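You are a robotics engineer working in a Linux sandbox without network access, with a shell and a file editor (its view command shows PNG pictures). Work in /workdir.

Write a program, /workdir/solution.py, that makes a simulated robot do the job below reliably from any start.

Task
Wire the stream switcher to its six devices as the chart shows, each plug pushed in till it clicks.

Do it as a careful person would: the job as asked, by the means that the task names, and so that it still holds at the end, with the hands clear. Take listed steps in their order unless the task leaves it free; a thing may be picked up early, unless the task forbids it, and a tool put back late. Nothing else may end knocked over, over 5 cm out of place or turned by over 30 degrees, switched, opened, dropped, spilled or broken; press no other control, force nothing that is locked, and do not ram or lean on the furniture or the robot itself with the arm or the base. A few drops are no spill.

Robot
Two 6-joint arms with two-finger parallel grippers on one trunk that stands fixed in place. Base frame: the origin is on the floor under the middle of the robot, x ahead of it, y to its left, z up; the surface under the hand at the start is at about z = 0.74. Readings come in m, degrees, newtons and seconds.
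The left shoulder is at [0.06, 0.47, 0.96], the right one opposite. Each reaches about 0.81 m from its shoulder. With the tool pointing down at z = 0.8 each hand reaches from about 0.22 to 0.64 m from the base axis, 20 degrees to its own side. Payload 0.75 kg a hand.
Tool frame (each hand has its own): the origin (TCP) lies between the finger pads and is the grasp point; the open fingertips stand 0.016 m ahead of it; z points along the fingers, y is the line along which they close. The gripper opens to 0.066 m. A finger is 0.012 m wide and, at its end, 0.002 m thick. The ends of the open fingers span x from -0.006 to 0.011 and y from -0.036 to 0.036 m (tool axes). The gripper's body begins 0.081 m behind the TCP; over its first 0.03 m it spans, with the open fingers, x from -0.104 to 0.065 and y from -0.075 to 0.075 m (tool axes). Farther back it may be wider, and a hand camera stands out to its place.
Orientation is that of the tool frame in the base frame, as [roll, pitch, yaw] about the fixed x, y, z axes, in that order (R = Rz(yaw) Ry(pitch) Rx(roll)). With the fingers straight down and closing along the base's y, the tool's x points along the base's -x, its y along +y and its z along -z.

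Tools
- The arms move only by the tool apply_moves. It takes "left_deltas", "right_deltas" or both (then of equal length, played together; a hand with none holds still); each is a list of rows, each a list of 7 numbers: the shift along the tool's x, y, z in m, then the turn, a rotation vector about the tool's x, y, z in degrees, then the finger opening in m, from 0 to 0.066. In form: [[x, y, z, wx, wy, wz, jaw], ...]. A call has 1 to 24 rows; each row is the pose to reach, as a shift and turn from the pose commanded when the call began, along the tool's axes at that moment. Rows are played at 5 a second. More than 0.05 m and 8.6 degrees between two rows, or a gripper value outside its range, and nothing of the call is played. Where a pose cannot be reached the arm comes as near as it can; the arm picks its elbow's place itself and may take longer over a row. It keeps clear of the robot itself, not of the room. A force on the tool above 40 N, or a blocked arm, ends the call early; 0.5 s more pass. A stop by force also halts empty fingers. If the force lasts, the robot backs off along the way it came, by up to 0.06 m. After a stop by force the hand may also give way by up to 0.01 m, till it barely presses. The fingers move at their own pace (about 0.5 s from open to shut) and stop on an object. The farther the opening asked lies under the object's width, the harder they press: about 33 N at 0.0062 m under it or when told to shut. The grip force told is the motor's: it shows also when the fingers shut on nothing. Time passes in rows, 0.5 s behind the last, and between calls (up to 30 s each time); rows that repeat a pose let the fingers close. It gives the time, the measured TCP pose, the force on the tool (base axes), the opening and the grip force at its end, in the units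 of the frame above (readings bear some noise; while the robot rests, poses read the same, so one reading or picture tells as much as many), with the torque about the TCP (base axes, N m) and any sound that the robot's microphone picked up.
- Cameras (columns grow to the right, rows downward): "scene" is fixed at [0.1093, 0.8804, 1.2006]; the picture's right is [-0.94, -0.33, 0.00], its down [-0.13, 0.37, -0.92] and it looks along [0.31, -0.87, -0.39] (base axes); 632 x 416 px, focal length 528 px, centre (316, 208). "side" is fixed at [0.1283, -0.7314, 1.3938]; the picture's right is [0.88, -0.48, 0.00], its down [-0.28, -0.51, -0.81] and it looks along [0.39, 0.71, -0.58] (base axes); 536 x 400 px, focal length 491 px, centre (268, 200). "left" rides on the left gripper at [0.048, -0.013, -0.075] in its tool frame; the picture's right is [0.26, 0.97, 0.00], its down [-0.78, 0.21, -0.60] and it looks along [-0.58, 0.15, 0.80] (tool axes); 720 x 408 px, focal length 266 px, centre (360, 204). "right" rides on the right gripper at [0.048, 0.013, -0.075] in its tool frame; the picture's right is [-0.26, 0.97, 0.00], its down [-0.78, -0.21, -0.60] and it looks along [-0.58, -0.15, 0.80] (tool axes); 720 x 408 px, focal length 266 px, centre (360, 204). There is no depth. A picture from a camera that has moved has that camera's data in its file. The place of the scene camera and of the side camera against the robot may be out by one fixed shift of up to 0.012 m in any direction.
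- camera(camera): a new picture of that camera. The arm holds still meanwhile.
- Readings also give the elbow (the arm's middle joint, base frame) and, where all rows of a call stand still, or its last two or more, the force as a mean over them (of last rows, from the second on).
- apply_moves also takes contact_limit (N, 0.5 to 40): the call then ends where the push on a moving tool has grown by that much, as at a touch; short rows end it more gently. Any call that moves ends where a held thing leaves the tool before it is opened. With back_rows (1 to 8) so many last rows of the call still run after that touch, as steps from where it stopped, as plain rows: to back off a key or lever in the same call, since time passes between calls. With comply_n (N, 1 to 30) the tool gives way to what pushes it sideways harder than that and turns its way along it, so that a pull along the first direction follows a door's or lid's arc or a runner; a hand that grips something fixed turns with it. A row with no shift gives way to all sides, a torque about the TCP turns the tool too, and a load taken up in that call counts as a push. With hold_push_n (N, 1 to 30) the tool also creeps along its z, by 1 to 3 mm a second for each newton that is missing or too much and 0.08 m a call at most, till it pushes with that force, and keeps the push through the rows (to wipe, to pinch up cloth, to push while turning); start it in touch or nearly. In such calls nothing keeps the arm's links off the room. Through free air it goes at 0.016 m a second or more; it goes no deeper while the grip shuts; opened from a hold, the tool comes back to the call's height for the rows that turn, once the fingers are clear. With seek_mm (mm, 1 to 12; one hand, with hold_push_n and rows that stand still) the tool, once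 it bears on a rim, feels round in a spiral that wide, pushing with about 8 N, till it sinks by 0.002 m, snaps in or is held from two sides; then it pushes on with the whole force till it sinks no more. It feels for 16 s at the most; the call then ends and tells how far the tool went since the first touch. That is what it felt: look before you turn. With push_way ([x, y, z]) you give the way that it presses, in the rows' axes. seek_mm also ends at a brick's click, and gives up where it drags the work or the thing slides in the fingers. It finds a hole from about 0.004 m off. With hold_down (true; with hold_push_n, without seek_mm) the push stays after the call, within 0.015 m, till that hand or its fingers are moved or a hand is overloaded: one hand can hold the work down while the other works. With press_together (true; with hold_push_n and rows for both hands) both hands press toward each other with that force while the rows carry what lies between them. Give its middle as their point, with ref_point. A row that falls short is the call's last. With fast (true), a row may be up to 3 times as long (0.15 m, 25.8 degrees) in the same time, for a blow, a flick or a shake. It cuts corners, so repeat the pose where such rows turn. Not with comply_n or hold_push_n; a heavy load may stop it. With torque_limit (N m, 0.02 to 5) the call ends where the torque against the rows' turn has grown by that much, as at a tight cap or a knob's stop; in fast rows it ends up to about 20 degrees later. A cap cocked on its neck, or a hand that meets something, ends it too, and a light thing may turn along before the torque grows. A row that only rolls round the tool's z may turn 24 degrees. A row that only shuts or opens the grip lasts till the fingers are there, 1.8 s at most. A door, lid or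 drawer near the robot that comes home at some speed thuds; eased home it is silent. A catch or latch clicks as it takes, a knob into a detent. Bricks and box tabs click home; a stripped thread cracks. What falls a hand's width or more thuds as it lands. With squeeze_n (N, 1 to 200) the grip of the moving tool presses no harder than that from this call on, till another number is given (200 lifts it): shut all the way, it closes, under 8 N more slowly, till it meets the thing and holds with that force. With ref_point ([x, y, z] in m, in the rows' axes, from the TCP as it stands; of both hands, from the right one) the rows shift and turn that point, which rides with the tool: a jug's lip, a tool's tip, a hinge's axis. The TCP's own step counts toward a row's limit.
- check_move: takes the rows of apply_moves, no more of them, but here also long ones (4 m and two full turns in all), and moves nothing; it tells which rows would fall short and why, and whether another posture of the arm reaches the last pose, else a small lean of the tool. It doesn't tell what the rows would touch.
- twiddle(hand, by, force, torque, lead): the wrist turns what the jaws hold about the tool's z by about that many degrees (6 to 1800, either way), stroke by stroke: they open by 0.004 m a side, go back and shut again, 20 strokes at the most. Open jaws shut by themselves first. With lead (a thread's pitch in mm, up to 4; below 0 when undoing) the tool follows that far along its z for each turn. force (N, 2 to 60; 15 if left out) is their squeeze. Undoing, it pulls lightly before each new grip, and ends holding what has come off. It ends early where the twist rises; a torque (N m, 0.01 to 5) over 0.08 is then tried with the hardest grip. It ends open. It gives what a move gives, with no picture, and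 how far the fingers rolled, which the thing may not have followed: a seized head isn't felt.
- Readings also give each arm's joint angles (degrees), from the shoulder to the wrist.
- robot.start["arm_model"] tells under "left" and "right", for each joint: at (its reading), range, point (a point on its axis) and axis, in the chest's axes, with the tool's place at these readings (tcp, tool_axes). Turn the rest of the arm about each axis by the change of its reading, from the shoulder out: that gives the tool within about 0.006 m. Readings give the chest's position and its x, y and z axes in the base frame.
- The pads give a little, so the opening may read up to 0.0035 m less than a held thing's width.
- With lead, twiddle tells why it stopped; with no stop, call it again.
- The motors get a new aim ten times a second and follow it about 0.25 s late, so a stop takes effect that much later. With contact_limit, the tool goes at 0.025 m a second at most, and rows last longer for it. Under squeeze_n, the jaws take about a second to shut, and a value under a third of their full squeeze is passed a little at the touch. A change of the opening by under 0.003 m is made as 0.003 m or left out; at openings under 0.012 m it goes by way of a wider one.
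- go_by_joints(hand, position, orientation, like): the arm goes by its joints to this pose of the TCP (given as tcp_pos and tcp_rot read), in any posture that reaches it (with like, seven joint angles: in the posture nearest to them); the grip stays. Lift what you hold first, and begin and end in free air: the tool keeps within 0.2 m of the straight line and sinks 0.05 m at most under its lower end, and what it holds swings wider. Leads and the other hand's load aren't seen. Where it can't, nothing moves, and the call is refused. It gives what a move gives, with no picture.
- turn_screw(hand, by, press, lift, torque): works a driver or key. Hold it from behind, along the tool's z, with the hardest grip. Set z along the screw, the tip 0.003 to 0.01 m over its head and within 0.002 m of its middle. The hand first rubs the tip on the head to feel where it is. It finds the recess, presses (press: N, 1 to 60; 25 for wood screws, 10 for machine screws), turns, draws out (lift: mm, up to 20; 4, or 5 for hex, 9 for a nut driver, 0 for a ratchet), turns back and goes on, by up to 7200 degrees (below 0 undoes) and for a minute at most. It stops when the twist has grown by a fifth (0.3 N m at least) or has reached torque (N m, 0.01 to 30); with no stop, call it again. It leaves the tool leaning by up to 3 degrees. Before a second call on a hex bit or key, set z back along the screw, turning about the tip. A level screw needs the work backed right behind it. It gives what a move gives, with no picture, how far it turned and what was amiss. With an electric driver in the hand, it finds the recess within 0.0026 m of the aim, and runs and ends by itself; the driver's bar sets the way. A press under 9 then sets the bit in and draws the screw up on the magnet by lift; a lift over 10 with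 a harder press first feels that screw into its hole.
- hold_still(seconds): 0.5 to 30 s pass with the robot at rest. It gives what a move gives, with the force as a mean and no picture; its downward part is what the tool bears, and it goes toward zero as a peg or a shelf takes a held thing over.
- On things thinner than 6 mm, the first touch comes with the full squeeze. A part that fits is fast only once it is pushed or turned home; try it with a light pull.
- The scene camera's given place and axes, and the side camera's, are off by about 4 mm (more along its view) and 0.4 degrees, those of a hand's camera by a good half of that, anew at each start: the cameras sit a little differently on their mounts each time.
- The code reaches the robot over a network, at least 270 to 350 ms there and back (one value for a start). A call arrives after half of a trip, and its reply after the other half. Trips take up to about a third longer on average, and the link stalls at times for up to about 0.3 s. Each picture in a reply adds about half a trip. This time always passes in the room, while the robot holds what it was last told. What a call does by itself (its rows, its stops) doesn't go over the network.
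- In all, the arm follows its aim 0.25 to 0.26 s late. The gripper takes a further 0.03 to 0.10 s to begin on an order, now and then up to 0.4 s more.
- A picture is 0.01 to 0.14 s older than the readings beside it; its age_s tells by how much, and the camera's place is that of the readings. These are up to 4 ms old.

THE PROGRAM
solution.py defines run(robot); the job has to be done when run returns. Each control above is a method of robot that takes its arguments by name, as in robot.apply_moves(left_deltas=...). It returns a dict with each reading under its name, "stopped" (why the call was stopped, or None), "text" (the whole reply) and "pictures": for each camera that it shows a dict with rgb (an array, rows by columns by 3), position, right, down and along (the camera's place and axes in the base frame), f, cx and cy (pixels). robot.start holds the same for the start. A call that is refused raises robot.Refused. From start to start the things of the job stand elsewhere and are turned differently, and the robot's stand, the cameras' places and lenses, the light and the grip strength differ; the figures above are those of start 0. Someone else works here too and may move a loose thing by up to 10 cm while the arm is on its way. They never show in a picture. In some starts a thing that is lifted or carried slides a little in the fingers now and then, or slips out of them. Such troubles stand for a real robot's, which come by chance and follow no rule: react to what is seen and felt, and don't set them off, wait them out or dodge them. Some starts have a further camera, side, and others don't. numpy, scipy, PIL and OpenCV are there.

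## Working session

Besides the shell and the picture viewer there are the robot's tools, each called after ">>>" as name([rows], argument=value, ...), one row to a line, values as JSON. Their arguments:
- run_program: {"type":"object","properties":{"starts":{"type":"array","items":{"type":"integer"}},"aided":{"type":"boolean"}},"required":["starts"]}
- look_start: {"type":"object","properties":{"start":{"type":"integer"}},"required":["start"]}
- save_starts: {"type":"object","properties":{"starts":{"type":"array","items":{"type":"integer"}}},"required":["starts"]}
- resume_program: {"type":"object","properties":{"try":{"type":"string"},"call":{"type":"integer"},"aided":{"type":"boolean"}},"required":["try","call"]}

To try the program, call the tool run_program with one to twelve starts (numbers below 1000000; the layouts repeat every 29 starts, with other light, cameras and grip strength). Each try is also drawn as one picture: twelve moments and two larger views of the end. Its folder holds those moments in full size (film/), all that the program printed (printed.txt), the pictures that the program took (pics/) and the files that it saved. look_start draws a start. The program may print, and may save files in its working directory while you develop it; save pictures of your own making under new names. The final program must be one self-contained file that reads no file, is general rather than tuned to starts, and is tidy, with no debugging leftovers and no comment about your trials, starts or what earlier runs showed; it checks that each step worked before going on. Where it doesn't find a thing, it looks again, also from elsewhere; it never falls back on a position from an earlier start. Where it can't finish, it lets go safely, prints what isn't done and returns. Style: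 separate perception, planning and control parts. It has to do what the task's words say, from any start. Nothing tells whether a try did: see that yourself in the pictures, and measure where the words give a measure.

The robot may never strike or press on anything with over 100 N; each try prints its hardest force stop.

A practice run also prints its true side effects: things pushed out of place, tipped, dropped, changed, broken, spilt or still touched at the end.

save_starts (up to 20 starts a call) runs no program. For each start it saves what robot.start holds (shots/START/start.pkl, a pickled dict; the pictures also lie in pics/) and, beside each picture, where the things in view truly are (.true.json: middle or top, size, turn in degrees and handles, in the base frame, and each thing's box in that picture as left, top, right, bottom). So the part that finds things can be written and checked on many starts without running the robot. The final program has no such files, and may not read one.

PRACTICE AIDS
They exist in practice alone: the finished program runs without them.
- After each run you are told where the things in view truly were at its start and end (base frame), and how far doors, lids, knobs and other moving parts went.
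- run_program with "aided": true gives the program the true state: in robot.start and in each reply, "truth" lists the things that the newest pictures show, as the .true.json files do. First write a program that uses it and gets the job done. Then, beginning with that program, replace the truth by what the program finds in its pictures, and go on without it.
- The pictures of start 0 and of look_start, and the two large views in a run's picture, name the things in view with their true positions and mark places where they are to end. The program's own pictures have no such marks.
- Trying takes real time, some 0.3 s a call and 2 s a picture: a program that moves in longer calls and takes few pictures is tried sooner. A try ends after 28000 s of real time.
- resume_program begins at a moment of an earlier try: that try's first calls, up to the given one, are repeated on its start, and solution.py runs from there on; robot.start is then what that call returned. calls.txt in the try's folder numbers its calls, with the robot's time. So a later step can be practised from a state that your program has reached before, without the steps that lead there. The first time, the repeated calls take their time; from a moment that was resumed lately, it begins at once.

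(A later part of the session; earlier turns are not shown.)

View /workdir/start0/pics/000_side.png

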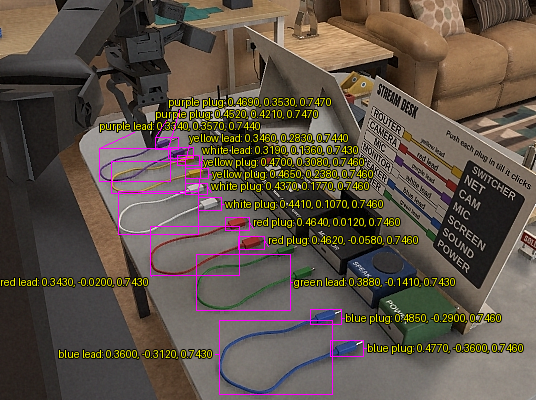

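```bash
cd /workdir; cat dev/h1.py dev/lib.py dev/show.py dev/zoom2.py; dev/sum.sh -b 015; ls runs | tail -30; du -sh runs; df -h /workdir | tail -1
```

```text
from lib import *
# replay the plug perception of every grasp in a run
def eul(T): return np.degrees(Rotation.from_matrix(T[:3,:3]).as_euler('xyz'))
def grasps(run):
    L=[e for e in log(run) if e['kind']=='look']
    for i,e in enumerate(L):
        if 'grasp' not in e: continue
        c=e['grasp'][0]; last=Plug(*e['grasp'])
        if last.pose[2,3]>0.757: continue
        cands=[Plug(cc,o['cam']@T) for o in L[:i-2][-12:] if o.get('scan') for cc,T in o['plugs'] if cc==c]
        cands=[p for p in cands if length(middle_of(p)-middle_of(last))<0.02]
        if not cands: continue
        held=[]
        for o in L[i+1:]:
            if 'held' not in o: break
            held.append(o)
        yield cands[-1],L[i-2:i],e,held
if __name__=='__main__':
  cols=sys.argv[1]
  for run in sys.argv[2:]:
    seen=set()
    for plug,sights_,g,held in grasps(run):
        key=(plug.colour,tuple((middle_of(plug)[:2]/0.03).astype(int)))
        if plug.colour[0] not in cols or key in seen: continue
        seen.add(key); t=f"{run[9:]} {g['n']} {plug.colour[0]}"
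        for o in sights_:
            s=sight_of(run,o); plug=fit_resting(s,s.cam,plug); t+=f" z{(middle_of(plug)[2]-middle_of(flattened(plug))[2])*1e3:+.1f} p{eul(plug.pose)[1]:+.0f} s{plug.share:.2f}"
        s=sight_of(run,g); G=fit_grasped(s,s.mount,s.tool,plug); W=shifted(G,s.tool)
        t+=f" |G z{(middle_of(W)[2]-middle_of(flattened(W))[2])*1e3:+.1f} p{eul(W.pose)[1]:+.0f} s{G.share:.2f} |"
        for o in held[:8]:
            s=sight_of(run,o); eng=False
            if o['args'] and o['args'][0] in o['boxes']:
                sock=o['boxes'][o['args'][0]]; eng=(inverse(sock)@o['tool']@tip_of(G))[0,3]>-0.001
            H,slid=fit_held(s,s.mount,G._replace(engaged=eng))
            t+=f" {H.share*100:.0f}"+('e' if eng else '')
            if slid: d=untwist(inverse(G.pose)@H.pose); t+=f"[{d[0]*1e3:+.1f},{d[2]*1e3:+.1f},{d[4]/DEG:+.0f}]"; G=H
        print(t,flush=True)
import glob, pickle, sys, time, json
sys.path.insert(0,'/workdir/dev')
_src=''.join(open(f).read() for f in sorted(glob.glob('/workdir/src/p*.py')))
open('/tmp/_lib.py','w').write(_src)
exec(compile(_src,'/tmp/_lib.py','exec'))
from util import start, runpics, gain
from mont import mont
np.set_printoptions(precision=4,suppress=True,linewidth=200)
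def new_survey(st):
    chains={h:Chain(st,h) for h in HANDS}
    mounts={h:inverse(read_pose(st,h))@Sight(h,st['pictures'][h],None,0).read_pose for h in HANDS}
    return Survey(chains,mounts)
def old_sights(run):
    return [Sight(p['hand'],p,np.radians(p['q'])[[0,1,3,4,5,6]],p['jaw']) for p in runpics(run) if p['hand'] in HANDS]
def canvas(s,k=2,g=1.3):
    return cv2.resize(gain(s.rgb,g),None,fx=k,fy=k,interpolation=cv2.INTER_CUBIC)
def dots(im,px,c,k=2):
    for p in px:
        if abs(p).max()<3000: cv2.circle(im,tuple(int(v) for v in np.round((p*k-0.5)*16)),10,c,-1,cv2.LINE_AA,4)
def draw_boxes(im,S,s,k=2):
    w=inverse(S.camera(s))
    for b in S.known:
        for o,sg in box_outlines(s,b,w@S.box(b)): dots(im,o[1],(0,255,0),k)
def surveyed(run):
    """survey on an old run; returns survey and sights with .cam"""
    st=start(int(run.split('start')[1])); S=new_survey(st); P=old_sights(run)
    if len(P)>40:
        order=[21,45,4,5,3,2,1,0]+list(range(6,12))+[28,29,27,26,25,24]+list(range(30,36))
    else: order=range(len(P))
    for h in HANDS:
        s=Sight(h,st['pictures'][h],np.radians(st[h+'_joint angles'])[[0,1,3,4,5,6]],st[h+'_gripper_width'])
        if len(P)<=40: S.begin(s); print('fingers',S.fit_fingers(s))
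    out=[]
    for rep in range(2):
      for i in order:
        s=P[i]; S.begin(s)
        if i in(21,45) and len(P)>40:
            if not rep: S.fit_fingers(s)
            S.begin(s); sh={}
        elif s.hand not in S.locked:
            if not S.lock(s): continue
            sh={}
        else: sh=S.update(s)
        if S.known: S.discover(s,[b for b in BOXES if b not in S.known])
        s.cam=S.camera(s); s.tool=S.tool_in(s); s.sh=sh; s.mount=S.mount(s.hand)
        if rep: out.append(s)
    return S,out
def load_sv(run):
    L=pickle.load(open(f'/tmp/sv_{run}.pkl','rb')); out=[]
    for d in L[:-1]:
        s=Sight(d['hand'],dict(rgb=d['rgb'],f=266.,cx=360.,cy=204.,right=[1,0,0],down=[0,1,0],along=[0,0,1],position=[0,0,0]),None,d['jaw']); s.cam=d['cam']; s.hidden=d['hidden']; s.sh=d['sh']; out.append(s)
    return out,L[-1]
def draw_plug(im,s,colour,pose,k=2,c=(0,255,255)):
    for pc in plug_pieces(colour): dots(im,s.outline(pc,pose,3)[1],c,k)
from util import loadpic
def log(run):
    L=pickle.load(open(f'/workdir/runs/{run}/log.pkl','rb'))
    F=sorted((f for f in glob.glob(f'/workdir/runs/{run}/pics/*.png') if not f.split('/')[-1].startswith('000_') and f.endswith(('left.png','right.png'))),key=lambda f:int(f.split('/')[-1].split('_')[0]))
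    for e,f in zip([e for e in L if e['kind']=='look'],F): e['file']=f; assert e['hand'] in f
    return L
def sight_of(run,e):
    s=Sight(e['hand'],loadpic(e['file']),e['joints'],e['jaw'])
    s.cam=e['cam']; s.mount=e['mount']; s.tool=e['tool']; s.sh=e['fits']; s.n=e['n']; s.boxes=e['boxes']
    s.hidden=s.cover(finger_pieces(s.jaw),inverse(s.mount),3); return s
def sights(run,dz=0):
    P=[sight_of(run,e) for e in log(run) if e["kind"]=="look"]
    for s in P: s.cam=raised(s.cam,dz)
    return P
def state_at(run,n):
    """survey as it was before the first look after call n"""
    L=[e for e in log(run) if e['kind']=='look']; S=new_survey(start(int(run.split('start')[1])%29))
    e=next(e for e in L if e['n']>=n); S.estimate=Estimate(*[x.copy() for x in e['before']]); S.known=list(e['known']); S.locked=set(HANDS)
    return S,e
from lib import *
# show.py cols scale run:n1,n2,.. : the first look at or after each n, whole picture
cols=int(sys.argv[1]); scale=float(sys.argv[2]); ims=[];lb=[]
for arg in sys.argv[3:]:
    run,ns=arg.split(':'); L=[e for e in log(run) if e['kind']=='look']
    for n in ns.split(','):
        e=next(e for e in L if e['n']>=int(n))
        s=sight_of(run,e); g=min(2.2,170/np.percentile(s.grey,85)); im=canvas(s,1,g)
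        for c,T in e.get('plugs',[]): draw_plug(im,s,c,T,1)
        for b,T in e['boxes'].items():
            for o,sg in box_outlines(s,b,inverse(s.cam)@T): dots(im,o[1][::2],(0,255,0),1)
        ims.append(np.ascontiguousarray(im[::-1,::-1])); lb.append(run[9:]+' '+str(e['n']))
mont(ims,'/workdir/view/a.png',cols,scale,labels=lb)
from lib import *
ims=[];lb=[]
for arg in sys.argv[1:]:
    run,ns=arg.split(':'); L=[e for e in log(run) if e['kind']=='look']
    for n in ns.split(','):
        e=next(e for e in L if e['n']>=int(n))
        s=sight_of(run,e); g=min(2.5,190/np.percentile(s.grey,85)); k=3; im=canvas(s,k,g)
        for c,T in e.get('plugs',[])[-1:]:
            for pc in plug_pieces(c): dots(im,s.outline(pc,T,6)[1],(0,255,255),k)
            m=s.project(place(T,(-0.008,0,0)))
        x,y=int(m[0]*k),int(m[1]*k)
        ims.append(np.ascontiguousarray(im[max(0,y-210):y+170,x-120:x+120][::-1,::-1])); lb.append(run[9:]+' '+str(e['n']))
mont(ims,'/workdir/view/a.png',7,1,labels=lb)
##### 015_start0 snaps 7 steps 54  real 3382 cpu 396 calls 1497
#41 spot r(484,3,-2) z746 r r(527,-32,0)| !! #58 STOP the held thing left the tool; the commanded pose i
#112 monitor w(457,21,-8) z743 s0.92 r back24 pull34| !! #128 the plug cannot be pushed home with this grip !! #131 STOP the force on the tool passed its limit at 40 N (t
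#179 switcher w(453,115,62) z744 s0.86 l lean34| h0 h0 h1 h-1 h1.9 h-1.9 !! #264 the plug does not go in
#273 switcher w(488,22,33) z746 s0.86 r lean46 back24| h0 h0 SNAP22
#393 mic p(446,385,68) z747 s0.92 l| h0 !! #437 STOP the force on the tool passed its limit at 40 N (t h0 SNAP24
#486 switcher y(503,245,39) z746 s0.79 l back24 gap4| !! #495 lies over !! #497 lies over !! #499 lies over h0 SNAP28 !! #533 search yellow True
#533 drag y(529,155,1) z746 l back43 gap2 pull50| !! #552 search yellow True
#552 router y(494,171,15) z747 l lean22 pull25| !! #564 lies over !! #566 lies over !! #577 STOP the arm was blocked; the commanded pose is now th
#584 router y(504,403,32) z746 s0.94 l lean22 back12 gap4| !! #594 lies over !! #596 lies over !! #598 lies over !! #602 the plug cannot be pushed home with this grip
#610 router y(537,455,24) z746 l lean25 back24| h0 !! #656 STOP the force on the tool passed its limit at 40 N (t !! #656 left in [17.4 -1.4  2.4][ 0.4 -0.7  0.5]
#662 router y(573,442,-5) z763 l lean25 gap5| !! #687 STOP the force on the tool passed its limit at 40 N (t
#697 camera r(445,48,18) z745 l lean25| h0 SNAP19 !! #750 search red True
#750 switcher r(392,21,-82) z746 l lean25 gap4 pull9| !! #759 lies over !! #761 lies over !! #763 lies over !! #769 the plug or its socket cannot be made out
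#778 switcher r(430,65,-47) z748 l lean19| !! #794 the plug or its socket cannot be made out !! #797 STOP the force on the tool passed its limit at 40 N (t
#802 switcher r(453,51,-42) z747 l back24| !! #817 the plug or its socket cannot be made out
#827 switcher b(495,-301,-8) z746 r| !! #843 the plug or its socket cannot be made out
#853 switcher g(525,-124,-5) z746 r| !! #868 the plug or its socket cannot be made out
#879 switcher g(500,-100,-3) z746 r back12| !! #897 the plug or its socket cannot be made out
#906 switcher g(501,-110,-3) z746 r lean25| !! #921 the plug or its socket cannot be made out
#931 switcher g(482,-82,1) z746 r lean37| !! #941 lies over !! #943 lies over !! #945 lies over !! #951 the plug or its socket cannot be made out
#959 switcher b(455,-28,34) z746 r back24| !! #976 the plug or its socket cannot be made out !! #978 STOP the force on the tool passed its limit at 40 N (t
#1022 switcher b(492,-36,47) z749 s0.85 r back12 gap4| !! #1024 the plug is not where it was seen
#1028 switcher b(492,-31,49) z749 s0.84 r| !! #1030 the plug is not where it was seen
#1035 switcher r(460,59,-23) z747 s0.98 l lean37| !! #1041 the fingers do not hold the plug by its sides
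#1046 switcher r(459,57,-25) z747 s0.95 l lean43| !! #1052 the fingers do not hold the plug by its sides
#1057 switcher r(459,57,-26) z747 s0.98 l lean25 back24| !! #1072 the plug or its socket cannot be made out
#1081 switcher r(463,66,-19) z747 s0.95 l lean37 back24| !! #1089 the fingers do not hold the plug by its sides
#1095 switcher b(492,-32,49) z749 s0.89 r lean25 back24 gap4| !! #1097 the plug is not where it was seen
#1101 switcher b(492,-32,49) z749 s0.87 r lean25 gap4| !! #1103 the plug is not where it was seen
#1107 switcher b(492,-32,49) z749 s0.87 r back24| !! #1109 the plug is not where it was seen
#1113 switcher b(491,-32,50) z749 s0.84 r lean25 back24 gap4| !! #1115 the plug is not where it was seen
#1119 switcher g(504,-109,-8) z746 r back24| !! #1135 the plug or its socket cannot be made out
#1143 switcher g(502,-99,-6) z746 r lean19| !! #1163 the plug or its socket cannot be made out
#1171 switcher g(482,-97,-6) z747 r lean43| !! #1188 the plug or its socket cannot be made out
#1198 switcher g(480,-69,-0) z746 r lean25 back24| !! #1215 the plug or its socket cannot be made out
#1224 switcher r(464,65,-20) z747 s0.93 l| !! #1230 the fingers do not hold the plug by its sides
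#1235 switcher r(464,63,-21) z747 s0.93 l back12| !! #1241 the fingers do not hold the plug by its sides
#1246 switcher r(463,61,-24) z747 s0.96 l lean25| !! #1253 the plug cannot be made out in the fingers
#1258 switcher r(463,61,-24) z747 s0.96 l lean37| !! #1265 the fingers do not hold the plug by its sides
#1271 spot g(481,-58,1) z746 r g(510,-95,0)| !! #1280 lies over !! #1282 lies over !! #1284 lies over
#1293 switcher b(398,-19,77) z746 r lean37 gap4| !! #1308 the plug or its socket cannot be made out !! #1312 STOP the force on the tool passed its limit at 40 N (
#1317 switcher b(472,-45,49) z746 r| !! #1334 the plug or its socket cannot be made out !! #1336 STOP the force on the tool passed its limit at 45 N (
#1341 switcher b(502,-24,43) z750 s0.95 r lean25| !! #1343 the plug is not where it was seen
#1347 switcher b(497,-23,47) z750 s0.96 r back12| !! #1349 the plug is not where it was seen
#1353 switcher g(511,-93,-0) z746 r lean37 back24| !! #1371 the plug or its socket cannot be made out
#1379 switcher g(501,-100,-6) z747 r| !! #1395 the plug or its socket cannot be made out
#1403 switcher g(482,-94,-5) z746 r lean25| !! #1418 the plug or its socket cannot be made out
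#1426 switcher g(501,-60,1) z746 r lean37| !! #1435 lies over !! #1437 lies over !! #1439 lies over !! #1445 the plug or its socket cannot be made out
  gaps y0.7 y0.3 (#1454 swi w none) (#1456 swi w none) (#1458 swi w none) (#1462 swi p none) (#1464 swi p none) (#1466 swi p none) (#1469 swi y none) (#1471 swi y none) (#1473 swi y none) (#1476 mic p none) (#1478 mic p none) (#1480 mic p none) r0.1 y-0. w-1.3 b-0.
##### 015_start13 snaps 11 steps 54  real 3650 cpu 188 calls 1850
#91 monitor w(444,2,-17) z746 r pull32| !! #103 lies over !! #105 lies over !! #107 lies over h0 SNAP20 !! #137 no aside r(541,-237,-124)
#198 spot p(419,266,-17) z745 s0.94 l lean16 p(425,45,0)| !! #207 lies over !! #209 lies over !! #211 lies over
#220 spot p(426,37,-18) z747 s0.98 l p(425,45,0)| !! #230 lies over !! #232 lies over !! #234 lies over
#243 spot p(426,38,-16) z747 s0.96 l p(425,45,0)| !! #253 lies over !! #255 lies over !! #257 lies over
#266 spot p(427,38,-18) z747 s0.98 l p(424,45,0)| !! #276 lies over !! #278 lies over !! #280 lies over
#289 spot p(427,38,-19) z747 l p(424,45,0)| !! #298 lies over !! #300 lies over !! #302 lies over
#311 spot p(427,38,-18) z747 s0.98 l p(424,45,0)| !! #320 lies over !! #322 lies over !! #324 lies over
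#333 spot p(429,44,-15) z747 s0.98 l p(424,45,0)| !! #342 lies over !! #344 lies over !! #346 lies over
#355 switcher p(426,41,-13) z747 s0.98 r lean34| h0 !! #395 STOP the arm was blocked; the commanded pose is now th !! #397 left in [ 4.1 -0.9 -1.2][ 0.1  0.2 -0.6]
#403 switcher p(518,-39,1) z763 s0.89 r gap5| !! #429 STOP the arm was blocked; the commanded pose is now th !! #438 search purple True
#441 switcher p(513,-39,-22) z747 s0.91 r| h0 !! #478 STOP the arm was blocked; the commanded pose is now th !! #480 left in [ 4.  -1.2 -0.4][ 1.1 -1.6 -1.9]
#486 switcher p(514,-42,1) z763 s0.84 r gap5| !! #515 STOP the arm was blocked; the commanded pose is now th !! #524 search purple True
#527 switcher p(510,-31,-21) z746 s0.92 r lean34| h0 !! #565 STOP the arm was blocked; the commanded pose is now th !! #567 left in [ 3.6 -1.7 -0.3][ 0.  -1.1 -1.2]
#573 switcher p(516,-41,-1) z763 s0.83 r gap5| !! #602 STOP the arm was blocked; the commanded pose is now th
#649 router y(509,193,20) z746 l| h0 h0 h1 SNAP31
#1155 power g(526,-295,-4) z747 r lean19| h0 SNAP18 !! #1195 no aside r(464,7,34)
#1238 switcher p(408,30,-10) z746 r| !! #1253 lies over !! #1255 lies over !! #1257 lies over h0 !! #1286 STOP the arm was blocked; the commanded pose is now t h0 !! #1320 STOP the arm was blocked; the commanded pose is now t h-1 !! #1346 STOP the arm was blocked; the commanded pose is now t !! #1348 left in [ 0.6  3.8 -4.4][-0.1 -3.5  2.1] !! #1356 search purple True
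#1387 switcher p(471,-33,-15) z747 s0.96 r| h0 !! #1429 STOP the arm was blocked; the commanded pose is now t !! #1433 the plug cannot be pushed home with this grip
#1444 switcher p(474,-54,-9) z747 r lean25| h0 !! #1482 STOP the arm was blocked; the commanded pose is now t h0 !! #1508 STOP the arm was blocked; the commanded pose is now t h-1 !! #1534 STOP the arm was blocked; the commanded pose is now t h1 !! #1559 STOP the arm was blocked; the commanded pose is now t h-1.9 SNAP16
#1594 mic p(387,217,72) z746 l lean25| h0 SNAP24 !! #1645 search red True
#1645 switcher r(548,-207,36) z747 r back24 pull11| h0 h0 h1 h-1 !! #1702 the robot has let off the push h1.9 SNAP26
#1723 spot r(504,3,18) z746 r back24 gap2 pull37 r(446,8,0)| !! #1734 something keeps the fingers from the plug POP !! #1775 search red True !! #1777 no route r(477,-21,-162) 0
#1777 switcher r(520,-7,52) z748 s0.71 r lean37 back12 gap2 pull25| !! #1779 the plug is not where it was seen !! #1785 search red True !! #1785 no route r(476,-22,-162) 0
#1785 switcher r(520,-7,52) z750 s0.73 r lean37 back12 gap2 pull25| !! #1787 the plug is not where it was seen !! #1791 no route r(477,-21,-162) 0
#1791 switcher r(519,-7,52) z748 s0.70 r lean37 gap2 pull32| !! #1793 the plug is not where it was seen !! #1797 no route r(477,-22,-162) 0
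#1797 switcher r(519,-7,52) z748 s0.69 r lean37 back12 gap2 pull25| !! #1799 the plug is not where it was seen !! #1805 search red True !! #1805 no route r(477,-22,-162) 0
#1805 switcher r(519,-7,52) z748 s0.71 r lean37 gap2 pull32| !! #1807 the plug is not where it was seen !! #1811 no route r(477,-21,-162) 0
#1811 switcher r(519,-7,52) z748 s0.67 r lean37 gap2 pull32| !! #1813 the plug is not where it was seen
  gaps p-22.6 (#436 swi p none OPEN) p-24.1 (#522 swi p none OPEN) p-22.8 (#609 swi p none OPEN) (#1354 swi p none OPEN) (#1739 swi r none OPEN) p-1.1 w-0.7 b-0.3 g-0.8 w-2.4 b0.1 g-0.1 y-0.2 p-0.3 y-1.1 p-1.3 w-0.7 b-0.2 g-0.6 w-2.4 b-0. g-0.1 y-0.2 p-0.1 y-0.7
##### 015_start17 snaps 11 steps 58  real 3307 cpu 190 calls 1733
#550 switcher y(530,270,25) z746 l| !! #561 STOP the held thing left the tool; the commanded pose 
#603 router y(506,299,18) z746 l lean22| h0 !! #639 STOP the force on the tool passed its limit at 40 N (t !! #639 left in [10.6 -1.2  0.1][ 0.3 -0.1  0.3]
#645 router y(567,433,0) z763 l lean22 gap5| !! #667 STOP the force on the tool passed its limit at 40 N (t
#674 router y(567,433,0) z763 l lean22 gap5| !! #694 STOP the force on the tool passed its limit at 40 N (t
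#701 router y(567,433,0) z763 l lean22 gap5| !! #723 the robot has let off the push
#730 router y(568,433,0) z763 l lean22 gap5| !! #752 STOP the force on the tool passed its limit at 40 N (t
#803 switcher r(397,13,-77) z746 s0.98 l| !! #815 lies over !! #817 lies over !! #819 lies over h0 SNAP19
#850 spot g(411,-203,-35) z746 r g(522,-193,0)| !! #860 lies over !! #862 lies over !! #864 lies over
#912 switcher b(478,-203,20) z746 r lean40 gap4 pull9| !! #921 lies over !! #923 lies over !! #925 lies over h0 SNAP21
#990 power g(520,-191,-4) z746 r| h0 h0 SNAP10
#1467 monitor w(457,29,-13) z743 s0.88 r lean34 back24| h0 !! #1505 STOP the arm was blocked; the commanded pose is now t !! #1505 left in [ 6.9  0.9 -0.1][-0.5 -0.4 -0.5] !! #1513 search white True
#1556 switcher w(445,142,67) z744 s0.73 l back28 pull32| !! #1568 lies over !! #1570 lies over h0 h0 h1 h-1 !! #1634 the plug cannot be pushed home with this grip
#1643 switcher w(464,111,45) z746 s0.93 l pull8| h0 h0 SNAP16
  gaps y-0.1 y-0.2 y-0.2 y0.1 y-0.2 (#1511 mon w none OPEN) w-0.1 p-0.4 r-0.3 y-0.2 p-0.2 r0. y-0.4 b-0.4 g-0.2 w-0.1 b-0.4 g-0.8
##### 015_start20 snaps 12 steps 16  real 2110 cpu 70 calls 924
#57 switcher g(389,-153,9) z747 r| !! #66 lies over !! #68 lies over !! #70 lies over h0 SNAP19
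#99 power g(416,-238,-9) z747 r lean16| h0 h0 SNAP25
#166 monitor w(426,43,21) z746 s0.96 r| h0 h0 SNAP19
#299 switcher p(439,331,-14) z747 l lean16| !! #308 lies over h0 SNAP13
#515 switcher r(389,-59,-69) z746 s0.93 l back24 gap2 pull33| !! #528 the fingers do not hold the plug by its sides
#534 switcher r(409,-38,-72) z746 s0.80 l| !! #546 lies over !! #548 lies over !! #550 lies over h0 h0 h1 h-1 h1.9 h-1.9 !! #630 the plug does not go in
#639 switcher r(434,60,-39) z746 l lean25| h0 h0 h-1 h1 h-1.9 h1.9 SNAP22
#783 switcher b(460,-325,-47) z746 s0.88 r gap2 pull33| !! #798 lies over !! #800 lies over !! #802 lies over h0 h0 h1 h-1 h1.9 SNAP18
  gaps b-0. g-0.2 w-0.7 p-0.5 r-0. y0. p-0. r-1. y-0.6 w-0.5 b-0.3 g-0.9
##### 015_start24 snaps 0 steps 0  real 151 cpu 11 calls 83
  gaps 
##### 015_start27 snaps 12 steps 17  real 1690 cpu 80 calls 774
#151 monitor w(471,-32,-9) z746 r| h0 h0 SNAP22
#218 switcher p(449,367,30) z747 l| h0 !! #252 STOP the arm was blocked; the commanded pose is now th h0 SNAP23
#299 mic p(400,372,76) z747 s0.95 l| h0 h0 SNAP18
#498 switcher r(469,26,-62) z745 s0.98 l| !! #512 lies over !! #514 lies over !! #516 lies over h0 SNAP16
#636 switcher g(514,-115,22) z746 r| !! #645 lies over !! #647 lies over !! #649 lies over h0 SNAP27
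  gaps g-0.7 b-0.1 w-0.4 g-0.1 b-0.3 w-0.2 p-0.9 r-0.2 y-0.1 p-0.1 r-0.6 y-0.7
##### 015_start4 snaps 10 steps 17  real 1657 cpu 82 calls 778
#107 switcher w(465,105,58) z745 s0.94 l lean28| !! #130 STOP the force on the tool passed its limit at 40 N (t
#164 switcher w(490,54,47) z744 s0.88 r lean40 back24| h0 h0 SNAP13
#216 switcher p(473,389,-28) z747 s0.98 l lean34| !! #225 lies over !! #237 something holds the plug off its socket THUD
#320 camera r(496,-44,-8) z746 l lean40| h0 SNAP16 !! #363 search red True
#363 switcher r(459,-37,-82) z747 l| !! #377 lies over !! #379 lies over !! #381 lies over h0 h0 SNAP15 !! #448 search purple False
#475 power g(504,-263,-20) z746 r lean25| !! #484 lies over !! #486 lies over !! #488 lies over h0 SNAP24
#518 switcher g(529,-189,24) z746 r lean28| !! #527 lies over !! #529 lies over !! #531 lies over h0 SNAP18
#556 switcher b(514,-306,-5) z746 r| h0 h0 !! #596 the robot has let off the push !! #597 left in [ 8.8 -0.7  0.3][ 0.7 -0.1 -0.1]
#603 switcher b(545,-33,3) z763 s0.74 r gap5| !! #611 the fingers do not hold the plug by its sides
#642 speaker b(472,-415,-82) z746 r| h0 SNAP16 !! #709 search purple False !! #743 search purple False
  gaps b-7. b-7.6 b-0.5 g-0.1 b-1. w-0.4 g0.2 b-0.5 w-0.6 r-0.6 y-0. r-0.2 y-0.8
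##### 015_start9 snaps 12 steps 20  real 1862 cpu 78 calls 842
#97 switcher r(426,19,-73) z746 l| !! #109 lies over !! #111 lies over !! #113 lies over h0 SNAP19
#402 monitor w(456,15,-18) z747 s0.83 r back24| h0 !! #443 STOP the arm was blocked; the commanded pose is now th !! #443 left in [ 6.7  0.8 -2.7][-0.6  0.1 -0.2] !! #451 search white True
#546 switcher p(468,383,4) z746 l lean34| h0 h0 !! #600 STOP the arm was blocked; the commanded pose is now th h-1 SNAP21
#729 router y(512,293,5) z746 l lean19| h0 h0 !! #778 STOP the force on the tool passed its limit at 40 N (t !! #778 left in [8.9 4.6 0.8][ 0.3 -0.1  0.3]
  gaps (#449 mon w none OPEN) y-4.6 y-0.8 r-1. p0.2 y-0.7 r-1.1 p-0.7 w-0.2 b-0.5 g-0.1 w-0.1 b-0.1 g-0.3
003_start0
004_start0
005_start0
006_start1
006_start15
006_start2
007_start0
008_start0
008_start17
008_start3
008_start8
009_start0
009_start17
010_start0
010_start5
011_start0
012_start0
013_start0
013_start17
014_start0
014_start17
015_start0
015_start13
015_start17
015_start20
015_start24
015_start27
015_start4
015_start9
2.0G	runs
/dev/vda        252G  4.8G   77G   6% /
```

```bash
cd /workdir; cat dev/pk.py; python3 dev/pk.py 015 | cut -c1-200
```

```text
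import sys,re,glob,os
import numpy as np
num=r'-?\d+\.?\d*'
for d in sorted(glob.glob(f'/workdir/runs/{sys.argv[1]}*')):
    steps=open(d+'/dbg.txt').read().split('\n== ')[1:]
    for s in steps:
        head=s.split('\n')[0]
        pecks=s.split('   lined ')[1:]
        if not pecks or (len(pecks)<2 and 'snap' in s and '-a' not in sys.argv): continue
        g=re.search(r'grasped \[(.*?)\]\[(.*?)\]',s); g0=np.array(re.findall(num,g.group(1)),float)
        out=[]; before=s.split('   lined ')[0]
        for p in pecks:
            held=re.findall(r'held \[(.*?)\]\[(.*?)\] s(\S+)',before)[-1]; h=np.array(re.findall(num,held[0]),float); pitch=float(re.findall(num,held[1])[1])
            ray=(h-g0)@[-0.55,0,0.83]
            P=[np.array(re.findall(num,l)[0:9],float) for l in p.split('\n') if l.startswith('    push')]
            if 'snap' in p:
                first=next((q for q in P if q[1]>2.5),P[-1] if P else None)
                out.append(f"OK r{ray:+.1f} y{first[2]:+.1f} z{first[3]:+.1f}" if first is not None else 'OK')
            elif P:
                c=next((q for q in P if q[0]>=4),P[-1]); out.append(f"r{ray:+.1f} x{c[1]:+.1f} y{c[2]:+.1f} z{c[3]:+.1f}")
            before+=p
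        print(os.path.basename(d)[9:],' '.join(head.split()[:3])[:26],'|',' | '.join(out))
0 #179 switcher w(453,115,62 | r+3.3 x+2.6 y-4.0 z-0.9 | r-0.7 x+0.2 y-1.5 z-0.7 | r-0.7 x-0.3 y-1.8 z-0.0 | r-0.9 x-1.1 y-1.8 z-1.8 | r-0.8 x-0.4 y-1.5 z+0.1 | r-0.8 x-1.5 y-2.4 z-3.6
0 #273 switcher w(488,22,33) | r-2.1 x-1.8 y+1.2 z+0.0 | OK r-2.0 y-0.3 z+0.5
0 #393 mic p(446,385,68) | r-2.4 x+8.4 y-2.1 z-1.0 | OK r-6.1 y-0.1 z-0.6
0 #610 router y(537,455,24) | r+0.2 x+10.5 y-0.3 z-0.2
13 #355 switcher p(426,41,-13 | r-3.7 x+4.9 y-0.1 z-1.5
13 #441 switcher p(513,-39,-2 | r-3.4 x+4.7 y-0.8 z-2.2
13 #527 switcher p(510,-31,-2 | r-3.0 x+4.5 y-0.7 z-1.6
13 #649 router y(509,193,20) | r+0.1 x+0.5 y-0.4 z+1.7 | r-0.1 x-0.9 y-1.1 z-1.9 | OK r-0.1 y+0.3 z+1.2
13 #1238 switcher p(408,30,-1 | r-1.0 x+10.5 y+0.1 z-3.4 | r-1.4 x+4.1 y-0.3 z-1.6 | r-2.1 x+3.9 y-0.0 z-1.6
13 #1387 switcher p(471,-33,- | r-8.9 x-2.2 y+0.7 z-1.1
13 #1444 switcher p(474,-54,- | r-5.5 x+3.0 y-0.4 z+0.9 | r-5.5 x-1.1 y+0.9 z-1.2 | r-5.6 x-1.0 y+0.3 z-0.5 | r-5.9 x+4.1 y+0.4 z-1.0 | OK r-5.6 y-0.1 z+1.4
13 #1645 switcher r(548,-207, | r+0.1 x-0.4 y+1.9 z-0.9 | r+0.1 x-0.3 y+2.7 z-0.6 | r+0.1 x-0.3 y+1.1 z+0.8 | r+0.1 x+0.0 y+1.0 z+0.4 | OK r-0.1 y-0.3 z+2.5
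17 #603 router y(506,299,18) | r-0.2 x+7.0 y-1.4 z+0.5
17 #990 power g(520,-191,-4) | r-0.0 x+1.7 y-0.4 z+0.8 | OK r-0.0 y-0.5 z+0.5
17 #1467 monitor w(457,29,-13 | r+8.1 x+7.0 y+1.4 z-0.6
17 #1556 switcher w(445,142,6 | r-0.0 x-1.5 y-1.4 z+0.6 | r-4.6 x-5.6 y+5.9 z-2.6 | r-4.8 x-4.6 y+2.7 z-1.2 | r-2.9 x-0.4 y-1.4 z-0.6
17 #1643 switcher w(464,111,4 | r-0.2 x-1.2 y-1.7 z+0.1 | OK r-0.2 y-0.4 z+0.9
20 #99 power g(416,-238,-9) | r+0.2 x+0.7 y-0.0 z+0.7 | OK r-0.6 y+0.4 z+0.2
20 #166 monitor w(426,43,21) | r-0.4 x+1.8 y-0.4 z+1.0 | OK r-0.6 y-1.6 z+0.7
20 #534 switcher r(409,-38,-7 | r-1.6 x-1.3 y-0.1 z-0.3 | r-1.9 x-2.0 y-0.3 z+1.1 | r-2.1 x-1.8 y-2.1 z+0.4 | r-2.1 x-1.7 y-0.7 z-1.1 | r-1.2 x-1.4 y-0.9 z+1.2 | r-1.1 x-1.4 y-2.2 z-3.3
20 #639 switcher r(434,60,-39 | r-0.1 x+0.2 y-0.9 z+0.0 | r-0.2 x-0.4 y-0.7 z+0.2 | r-0.3 x+0.2 y+0.1 z-1.3 | r-0.3 x+0.5 y-0.4 z+0.1 | r-0.0 x+0.0 y-2.7 z-3.4 | OK r-0.1 y+0.3 z+0.4
20 #783 switcher b(460,-325,- | r-3.1 x-2.7 y+0.9 z+0.4 | r-3.1 x-2.5 y+0.9 z+0.3 | r-3.5 x-2.7 y+0.7 z+0.4 | r-3.4 x-3.0 y+2.2 z-2.9 | OK r-3.6 y+0.3 z+1.8
27 #151 monitor w(471,-32,-9) | r+0.1 x-1.2 y+2.6 z-1.6 | OK r+0.1 y-0.0 z+0.6
27 #218 switcher p(449,367,30 | r-0.6 x+8.7 y+0.4 z-3.4 | OK r+0.1 y+0.4 z-0.8
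27 #299 mic p(400,372,76) | r-0.2 x+10.2 y-0.4 z-1.5 | OK r-1.5 y+0.4 z-1.1
4 #164 switcher w(490,54,47) | r-1.2 x-1.5 y+2.5 z-1.4 | OK r-1.3 y-0.1 z-0.2
4 #363 switcher r(459,-37,-8 | r-0.4 x-2.2 y-2.6 z-1.7 | OK r-0.2 y+0.2 z+0.1
4 #556 switcher b(514,-306,- | r-0.0 x-0.4 y+1.0 z-0.6 | r+0.0 x+1.3 y+0.0 z-0.3
9 #402 monitor w(456,15,-18) | r-0.1 x+6.8 y+1.4 z-2.5
9 #546 switcher p(468,383,4) | r-0.2 x+0.7 y-1.6 z-0.5 | r-0.2 x+10.3 y+1.4 z-1.6 | OK r-0.7 y+2.2 z-0.2
9 #729 router y(512,293,5) | r+0.5 x+8.1 y-1.2 z+3.1 | r+0.7 x+4.5 y+0.3 z+0.9
```

```bash
cd /workdir/dev; time python3 h1.py yrpbg 015_start17 015_start20 015_start9 | cut -c1-190
```

```text
17 46 g z-0.0 p-1 s0.86 z-0.3 p-1 s0.76 |G z-0.1 p-1 s0.81 | 86 90
17 445 y z+0.0 p+0 s1.00 z-0.1 p-0 s0.99 |G z+0.2 p-1 s1.00 | 91 98
17 463 p z-0.1 p+2 s1.00 z-0.1 p+1 s0.99 |G z-0.1 p-0 s0.88 | 100 81 90 91 83e 69e 67e 69e
17 511 p z-0.2 p+2 s0.98 z-0.2 p+2 s0.87 |G z-0.1 p+1 s1.00 | 98 92 81 84 88e 71e 80e 57e
17 560 y z+0.0 p+0 s1.00 z-0.0 p-1 s0.96 |G z+0.1 p-0 s1.00 |
17 610 y z+0.0 p+0 s1.00 z+0.0 p-1 s0.99 |G z+0.2 p-0 s1.00 | 90 91[-0.0,+1.3,-6] 100 100 90e 88e 97e
17 774 r z-0.1 p+1 s1.00 z+0.0 p+1 s1.00 |G z-0.0 p-1 s0.98 | 96 90 92 100 63e 59e 88e[+1.0,+0.0,-0]
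17 858 g z-0.1 p-1 s0.94 z-0.4 p-0 s0.76 |G z+0.0 p-1 s0.80 | 85 85 82 96
17 881 b z-0.0 p+0 s1.00 z+0.0 p+1 s1.00 |G z+0.0 p+0 s1.00 | 100 94 100 100 100e 100e 100e 100e
17 919 b z+0.1 p+0 s0.98 z+0.1 p+1 s1.00 |G z+0.1 p-0 s1.00 | 100 100 100 100 87 90 87e 87e
17 960 g z-0.0 p+0 s1.00 z-0.1 p+1 s0.99 |G z-0.1 p+1 s1.00 | 100 92 100 100 94e 86e 89e
17 997 g z-0.1 p+1 s1.00 z-0.1 p+1 s1.00 |G z+0.0 p-0 s1.00 | 98 93 88 93 83e 86e 90e 98
20 46 b z+0.0 p+0 s1.00 z+0.1 p+1 s0.98 |G z+0.0 p-0 s0.97 | 93 96
20 64 g z+0.0 p+0 s1.00 z+0.0 p+1 s0.97 |G z+0.4 p-1 s0.97 | 90 85 71 92 97 98 75e 67e
20 106 g z-0.0 p+1 s1.00 z-0.0 p+1 s0.87 |G z+0.1 p+0 s0.98 | 93 98 100 100 62e 60e 83 81
20 288 y z+0.0 p+0 s1.00 z+0.1 p+0 s1.00 |G z+0.2 p+0 s1.00 | 100 100
20 306 p z-0.0 p+2 s1.00 z-0.0 p+1 s0.96 |G z-0.0 p+0 s0.84 | 84 72 81 77 80 79e 85e 85e
20 354 p z-0.0 p+1 s0.98 z+0.0 p+1 s0.92 |G z+0.4 p-1 s0.82 | 80 80 77 84 74e 84e 79e 84e
20 406 y z+0.1 p+0 s1.00 z+0.1 p+0 s1.00 |G z+0.3 p-0 s1.00 | 100 100 100 100 96e 83e 76e
20 443 y z+0.1 p+0 s1.00 z+0.1 p+0 s1.00 |G z+0.2 p+0 s1.00 | 100 100 100 100 100e 100e 100e
20 486 r z+0.0 p+0 s1.00 z+0.1 p+0 s1.00 |G z+0.3 p-0 s1.00 | 100 98 98 100 76e 68e 68e
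20 544 r z+0.1 p+2 s1.00 z-0.0 p+1 s1.00 |G z-0.1 p+1 s1.00 | 73 91 80 100 100 100 98e 100e
20 647 r z+0.0 p+1 s1.00 z+0.2 p+1 s1.00 |G z+0.3 p+0 s1.00 | 98 98 100 100 95e 63e 100 100
20 754 b z+0.0 p+0 s1.00 z+0.1 p+1 s0.98 |G z+0.3 p-1 s0.96 | 78 100 100 100 79e 83e
20 796 b z-0.0 p+0 s0.95 z-0.2 p-0 s0.89 |G z+0.1 p-1 s0.68 | 83 89 100[+1.3,-1.9,+1] 100 100 76e 76e 86e
9 70 r z-0.1 p+2 s1.00 z-0.1 p+1 s1.00 |G z+0.2 p-0 s0.98 | 100 95 97 100 94e 82e 89e
9 107 r z-0.2 p+3 s0.92 z-0.2 p+4 s0.90 |G z-0.3 p+1 s0.75 | 69 67 65 87 96 83 80e 81e
9 154 b z-0.0 p+0 s0.98 z-0.1 p+0 s1.00 |G z+0.0 p-0 s0.97 | 100 94 94 100 100e 100e 97e
9 197 b z+0.1 p+0 s1.00 z+0.1 p+0 s1.00 |G z+0.3 p-1 s1.00 | 100 94 100 100 94e 82e 94e 94e
9 243 g z+0.0 p-0 s1.00 z-0.4 p+1 s0.93 |G z-0.3 p+0 s0.90 | 90 93 100 98 84e 73e 78e
9 282 g z-0.1 p+1 s1.00 z-0.2 p-1 s0.94 |G z-0.2 p+0 s0.87 | 96 100 100 98 98 65e 60e 57e
9 535 y z+0.0 p+0 s1.00 z-0.0 p+0 s1.00 |G z+0.2 p-0 s1.00 | 88 98
9 555 p z+0.0 p+2 s1.00 z-0.2 p+2 s0.87 |G z+0.2 p+0 s0.98 | 98 95 96 100 100e 96 100 93e
9 647 p z-0.1 p+1 s0.91 z-0.1 p+1 s0.89 |G z+0.0 p+0 s0.75 | 84 88 87 98 77e 91e 81e 86e
9 698 y z+0.0 p+1 s1.00 z+0.0 p-0 s1.00 |G z+0.2 p-0 s1.00 | 96 92 90 96 87e 89e 83e
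9 737 y z+0.1 p+1 s1.00 z+0.2 p+0 s0.99 |G z+0.2 p+1 s1.00 | 93 93 98 100 100e 96e 98 98
real	0m39.360s
user	0m38.008s
sys	0m0.467s
```

```bash
cd /workdir; awk '/^== #639/,/^== #7[0-9][0-9]/' runs/015_start20/dbg.txt | cut -c1-150 | head -120
```

```text
== #639 switcher r(434,60,-39) z746 s1.00 l lean25 back18 gap7 pull0 
  #640 t797 la [405.   83.1 812.7] F[2.4, -4.3, 0.8] w33.7  
  look 641 {'swi': 1.0, 'mic': 0.98}  
    sight [432.8  59.9 746. ][ -0.8   1.7 -39.3] s1.00 seen1.00 b0.13 from [433.5  59.6 746.1][ -0.3   1.2 -39.1]
  #642 t799 la [411.6  76.6 779.9] F[-5.5, 6.2, 2.6] w33.7  
  look 643 {'swi': 1.0, 'mic': 1.0}  
    sight [432.1  60.1 746.6][ -0.8   1.4 -39.5] s1.00 seen1.00 b0.08 from [432.8  59.9 746. ][ -0.8   1.7 -39.3]
  #644 t800 la [411.9  75.  774.7] F[-6.3, 6.9, 3.4] w33.7  
  #645 t802 la [418.   71.3 760.9] F[-6.2, 6.6, 2.8] w33.7  
  #646 t803 la [418.   70.8 760.6] F[-7.3, 6.2, 3.4] w19.0  
  look 647 {'swi': 1.0, 'mic': 1.0}  
    grasped [-10.7  -0.2  20.7][ 178.6  -25.2 -178.6] s1.00 b0.33 sd0.4 from [-10.    1.4  20.1][179.7 -26.6 179.7]
  #648 t806 la [417.2  71.3 783.2] F[0.5, -2.0, -5.5] w19.0  
  look 649 {'swi': 1.0, 'mic': 1.0}  held [-10.7  -0.4  20.7][ 178.2  -25.3 -178.2] s0.97 b0.40
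  #650 t808 la [446.   56.7 809.4] F[-6.0, 10.3, 2.6] w19.0  
  look 651 {'swi': 1.0, 'cam': 1.0, 'mic': 1.0}  held [-10.6  -0.3  20.5][ 178.3  -25.1 -178.3] s0.98 b0.43
  #652 t810 la [445.8  66.9 794.9] F[6.1, -10.6, -4.4] w19.0  
  look 653 {'swi': 0.98} [498.2  -6.5   0.2] held [-10.7  -0.2  20.6][ 178.9  -25.1 -178.8] s1.00 b0.42
  #654 t813 la [466.4  55.4 776.9] F[-8.6, 9.6, 2.6] w19.0  
  look 655 {'swi': 0.97} [498.3  -6.4   0.2] held [-10.7  -0.4  20.6][ 178.9  -25.  -178.6] s1.00 b0.47
  #656 t816 la [466.2  56.7 776.8] F[-7.4, 9.3, 3.1] w19.0  
   lined h0.0 [-4.5  0.4 -0.4][0.1 0.1 0.1]
  #657 t818 la [470.6  55.7 777.7] F[-10.4, 12.8, 4.2] w19.0  
    push ff0 [-0.2 -0.6  0.4][0.2 0.3 0.2] u[ 4.3 -1. ]
  look 658 {'swi': 0.99} [498.2  -6.2   0.1] held [-10.6  -0.3  20.6][ 179.1  -25.1 -178.9] s1.00 b0.48
  #659 t819 la [470.7  55.5 777.7] F[-6.2, 4.0, 5.1] w19.0  
    push ff0 [-0.1 -0.8  0.3][0.3 0.4 0.5] u[ 0.1 -0.2]
  #660 t820 la [470.7  55.7 777.6] F[-12.0, 9.4, 5.5] w19.0  
    push ff2 [-0.1 -0.8  0.2][0.4 0.4 0.2] u[ 0.1 -0.1]
  #661 t822 la [471.   55.6 777.4] F[-5.3, -1.9, 6.6] w19.0  
    push ff4 [ 0.2 -0.9  0. ][0.3 0.4 0.2] u[ 0.4 -0.2]
  #662 t823 la [471.   55.7 777.3] F[-8.4, -2.0, 4.1] w18.7  
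    push ff6 [ 0.2 -0.8 -0.1][0.2 0.4 0.3] u[ 0.4 -0.1]
  #663 t824 la [471.   55.8 777.3] F[-12.3, 0.6, 6.1] w18.7  
    push ff8 [ 0.3 -0.7 -0.1][0.3 0.4 0.1] u[ 0.5 -0.1]
  #664 t825 la [471.   56.2 777.2] F[-20.4, 9.8, 5.0] w18.7  
    push ff10 [ 0.3 -0.4 -0.2][0.3 0.4 0. ] u[0.5 0.3]
  look 665 {'swi': 0.99} [498.5  -6.2   0.3] held [-10.6  -0.1  20.5][ 179.7  -24.6 -179.8] s1.00 b0.48
  #666 t827 la [470.7  55.9 777.8] F[-8.3, 9.4, 0.6] w18.7  
  #667 t829 la [460.1  55.8 775.5] F[9.8, -10.0, -6.0] w18.7  
  look 668 {'swi': 0.99} [497.8  -5.9   0.1] held [-10.7  -0.1  20.5][ 179.7  -24.6 -179.8] s1.00 b0.46
  #669 t831 la [466.7  57.5 778.1] F[-8.8, 9.8, 3.0] w18.7  
  look 670 {'swi': 0.99} [498.   -6.2   0.1] held [-10.6  -0.1  20.5][ 179.6  -24.8 -179.8] s1.00 b0.52
  #671 t834 la [467.5  56.  777.7] F[-8.2, 10.1, 2.4] w18.7  
   lined h0.0 [-3.2 -0.7  0.5][-0.1  0.2 -0.1]
  #672 t836 la [470.2  55.8 777.5] F[-11.8, 12.3, 3.9] w18.7  
    push ff0 [-0.5 -1.   0.3][ 0.2  0.1 -0.1] u[ 2.7 -0.3]
  look 673 {'swi': 0.99} [498.2  -6.2   0.2] held [-10.6  -0.1  20.5][ 179.7  -24.7 -179.8] s1.00 b0.49
  #674 t837 la [470.3  55.8 777.5] F[-7.1, 5.6, 4.3] w18.7  
    push ff0 [-0.5 -0.9  0.4][ 0.2 -0.1 -0.2] u[0.1 0. ]
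  #675 t838 la [470.4  55.9 777.4] F[-8.9, 5.9, 5.2] w18.7  
    push ff2 [-0.3 -0.8  0.1][ 0.2  0.1 -0.2] u[0.2 0.1]
  #676 t840 la [470.4  56.  777.5] F[-10.8, 6.8, 4.8] w18.7  
    push ff4 [-0.4 -0.7  0.2][ 0.1  0.2 -0.1] u[0.2 0.2]
  #677 t841 la [470.8  56.2 777.3] F[-8.7, 1.2, 4.2] w18.7  
    push ff6 [ 0.1 -0.4  0. ][0.1 0.1 0. ] u[0.7 0.5]
  #678 t842 la [470.8  56.3 777.3] F[-21.5, 14.1, 4.9] w18.7  
    push ff8 [ 0.  -0.3  0. ][-0.   0.1  0.1] u[0.7 0.6]
  #679 t843 la [471.4  56.9 777.5] F[-18.9, 10.1, 5.7] w18.7  
    push ff10 [0.6 0.3 0.2][0.1 0.2 0.1] u[1.2 1.2]
  look 680 {'swi': 1.0} [498.4  -5.8   0.2] held [-10.6  -0.   20.4][ 179.8  -24.6 -179.9] s1.00 b0.50
  #681 t845 la [474.2  57.1 777.5] F[0.3, -0.9, 0.4] w18.7  
  #682 t847 la [459.4  58.1 774.9] F[8.4, -11.9, -4.9] w18.7  
  look 683 {'swi': 0.97} [498.1  -6.1   0.1] held [-10.6  -0.   20.5][ 179.8  -24.5 -179.9] s1.00 b0.46
  #684 t849 la [467.7  56.9 775.6] F[-7.7, 9.5, 2.3] w18.7  
  look 685 {'swi': 0.97} [498.1  -6.    0.2] held [-10.6  -0.   20.4][ 179.9  -24.5 -180. ] s1.00 b0.48
   lined h-1.0 [-3.  -0.1 -1.5][ 0.1 -0.1 -0.2]
  #686 t851 la [470.5  56.4 775.8] F[-10.6, 11.9, 3.8] w18.7  
    push ff0 [-0.2 -0.5 -1.4][ 0.2  0.1 -0.1] u[ 2.7 -0.5]
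  look 687 {'swi': 0.99} [498.1  -6.3   0.2] held [-10.6  -0.   20.4][ 179.7  -24.5 -180. ] s1.00 b0.46
  #688 t853 la [470.6  56.4 775.7] F[-10.9, 11.4, 4.3] w18.7  
    push ff0 [-0.1 -0.2 -1.5][-0.  0. -0.] u[0.1 0. ]
  #689 t854 la [470.9  56.4 776. ] F[-7.7, 7.0, 2.2] w18.7  
    push ff2 [ 0.1  0.1 -1.3][0.2 0.2 0.3] u[0.4 0.3]
  #690 t855 la [471.   56.5 776. ] F[-11.6, 6.5, 4.8] w18.7  
    push ff4 [ 0.2  0.1 -1.3][0.2 0.2 0.2] u[0.5 0.3]
  #691 t857 la [471.3  56.3 775.9] F[-11.9, 5.8, 4.4] w18.7  
    push ff6 [ 0.5 -0.  -1.4][0.1 0.3 0.4] u[0.7 0.2]
  #692 t858 la [471.5  56.4 775.9] F[-13.2, 3.9, 5.6] w18.7  
    push ff8 [ 0.7 -0.1 -1.4][0.2 0.3 0. ] u[0.9 0.1]
  #693 t859 la [471.5  56.6 775.9] F[-20.0, 8.8, 4.2] w18.7  
    push ff10 [ 0.7  0.2 -1.4][0.2 0.3 0.1] u[0.9 0.4]
  look 694 {'swi': 0.99} [498.5  -5.9   0.3] held [-10.6  -0.   20.4][ 179.7  -24.4 -179.9] s1.00 b0.46
  #695 t861 la [471.2  56.2 776.1] F[-6.3, 4.2, 0.6] w18.7  
  #696 t862 la [459.3  56.3 773.9] F[8.4, -10.1, -4.2] w18.7  
  look 697 {'swi': 0.98} [497.7  -5.5   0.1] held [-10.6   0.   20.4][179.6 -24.5 180. ] s1.00 b0.47
  #698 t865 la [467.   57.4 779.2] F[-8.6, 9.4, 2.0] w18.7  
  look 699 {'swi': 0.99} [497.8  -5.9   0.1] held [-10.6  -0.   20.4][ 179.7  -24.6 -180. ] s1.00 b0.51
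  #700 t868 la [467.3  57.7 777.6] F[-7.0, 10.4, 1.6] w18.7  
  #701 t870 la [467.6  55.6 777.8] F[-8.6, 10.3, 1.7] w18.7  
  #702 t872 la [466.6  56.3 778.6] F[-8.7, 10.1, 2.5] w18.7  
   lined h1.0 [-3.9 -0.4  1.6][ 0.1 -0.2  0.3]
  #703 t874 la [470.5  56.4 778.1] F[-10.0, 11.1, 2.5] w18.7  
    push ff0 [-0.  -0.5  0.9][0.1 0.1 0. ] u[ 3.9 -0. ]
  look 704 {'swi': 1.0} [498.   -6.2   0.2] held [-10.4  -0.2  20.8][ 179.5  -25.7 -179.7] s1.00 b0.51
  #705 t875 la [470.8  55.9 777.8] F[-4.0, 2.2, 3.4] w18.7  
    push ff0 [ 0.3 -0.8  0.2][ 0.1  0.8 -0.2] u[ 0.4 -0.4]
  #706 t877 la [470.9  56.1 777.6] F[-3.3, -3.0, 4.3] w18.7  
    push ff2 [ 0.5 -0.5  0.1][0.2 0.5 0.1] u[ 0.6 -0.1]
  #707 t878 la [470.9  56.3 777.5] F[-8.3, 1.3, 4.2] w18.7  
    push ff4 [ 0.5 -0.4  0.1][0.2 0.4 0. ] u[0.7 0.1]
  #708 t879 la [471.   56.4 777.5] F[-9.7, 0.6, 2.9] w18.7  
    push ff6 [ 0.6 -0.3  0.1][0.2 0.4 0. ] u[0.8 0.2]
  #709 t880 la [471.   56.5 777.5] F[-16.2, 8.0, 4.9] w18.7  
    push ff8 [ 0.6 -0.2  0.1][0.2 0.4 0. ] u[0.8 0.3]
  #710 t882 la [471.2  56.6 777.5] F[-15.3, 3.7, 4.0] w18.7  
    push ff10 [ 0.8 -0.   0. ][0.1 0.5 0.1] u[0.9 0.4]
  look 711 {'swi': 0.99} [498.4  -5.9   0.3] held [-10.4   0.   20.8][179.8 -25.8 179.9] s1.00 b0.48
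  #712 t883 la [473.8  57.2 778. ] F[0.3, -0.7, -0.8] w18.7  
  #713 t885 la [459.8  57.8 775.8] F[9.6, -11.0, -4.7] w18.7  
  look 714 {'swi': 0.96} [498.1  -6.2   0.2] held [-10.4  -0.1  20.9][ 179.7  -25.7 -179.9] s1.00 b0.48
  #715 t887 la [467.3  57.  776. ] F[-8.8, 10.5, 2.9] w18.7  
  look 716 {'swi': 0.97} [498.   -6.    0.2] held [-10.5   0.   20.8][179.7 -25.5 180. ] s1.00 b0.44
   lined h-1.9 [-2.9  0.1 -1.1][-0.4 -0.3 -0.2]
  #717 t890 la [470.   55.9 774.6] F[-10.4, 10.9, 3.1] w18.7  
    push ff0 [-0.4 -0.6 -2.8][0.3 0.2 0.3] u[ 2.6 -0.7]
  look 718 {'swi': 0.98} [497.6  -5.5   0.2] held [-10.5  -0.   20.8][ 179.6  -25.5 -179.9] s1.00 b0.45
  #719 t891 la [470.   55.7 774.4] F[-5.1, 5.3, 2.7] w18.7  
    push ff0 [-0.  -1.4 -3. ][0.3 0.2 0.2] u[ 0.  -0.2]
  #720 t892 la [470.1  55.4 774.3] F[-8.3, 6.3, 1.8] w18.7  
```

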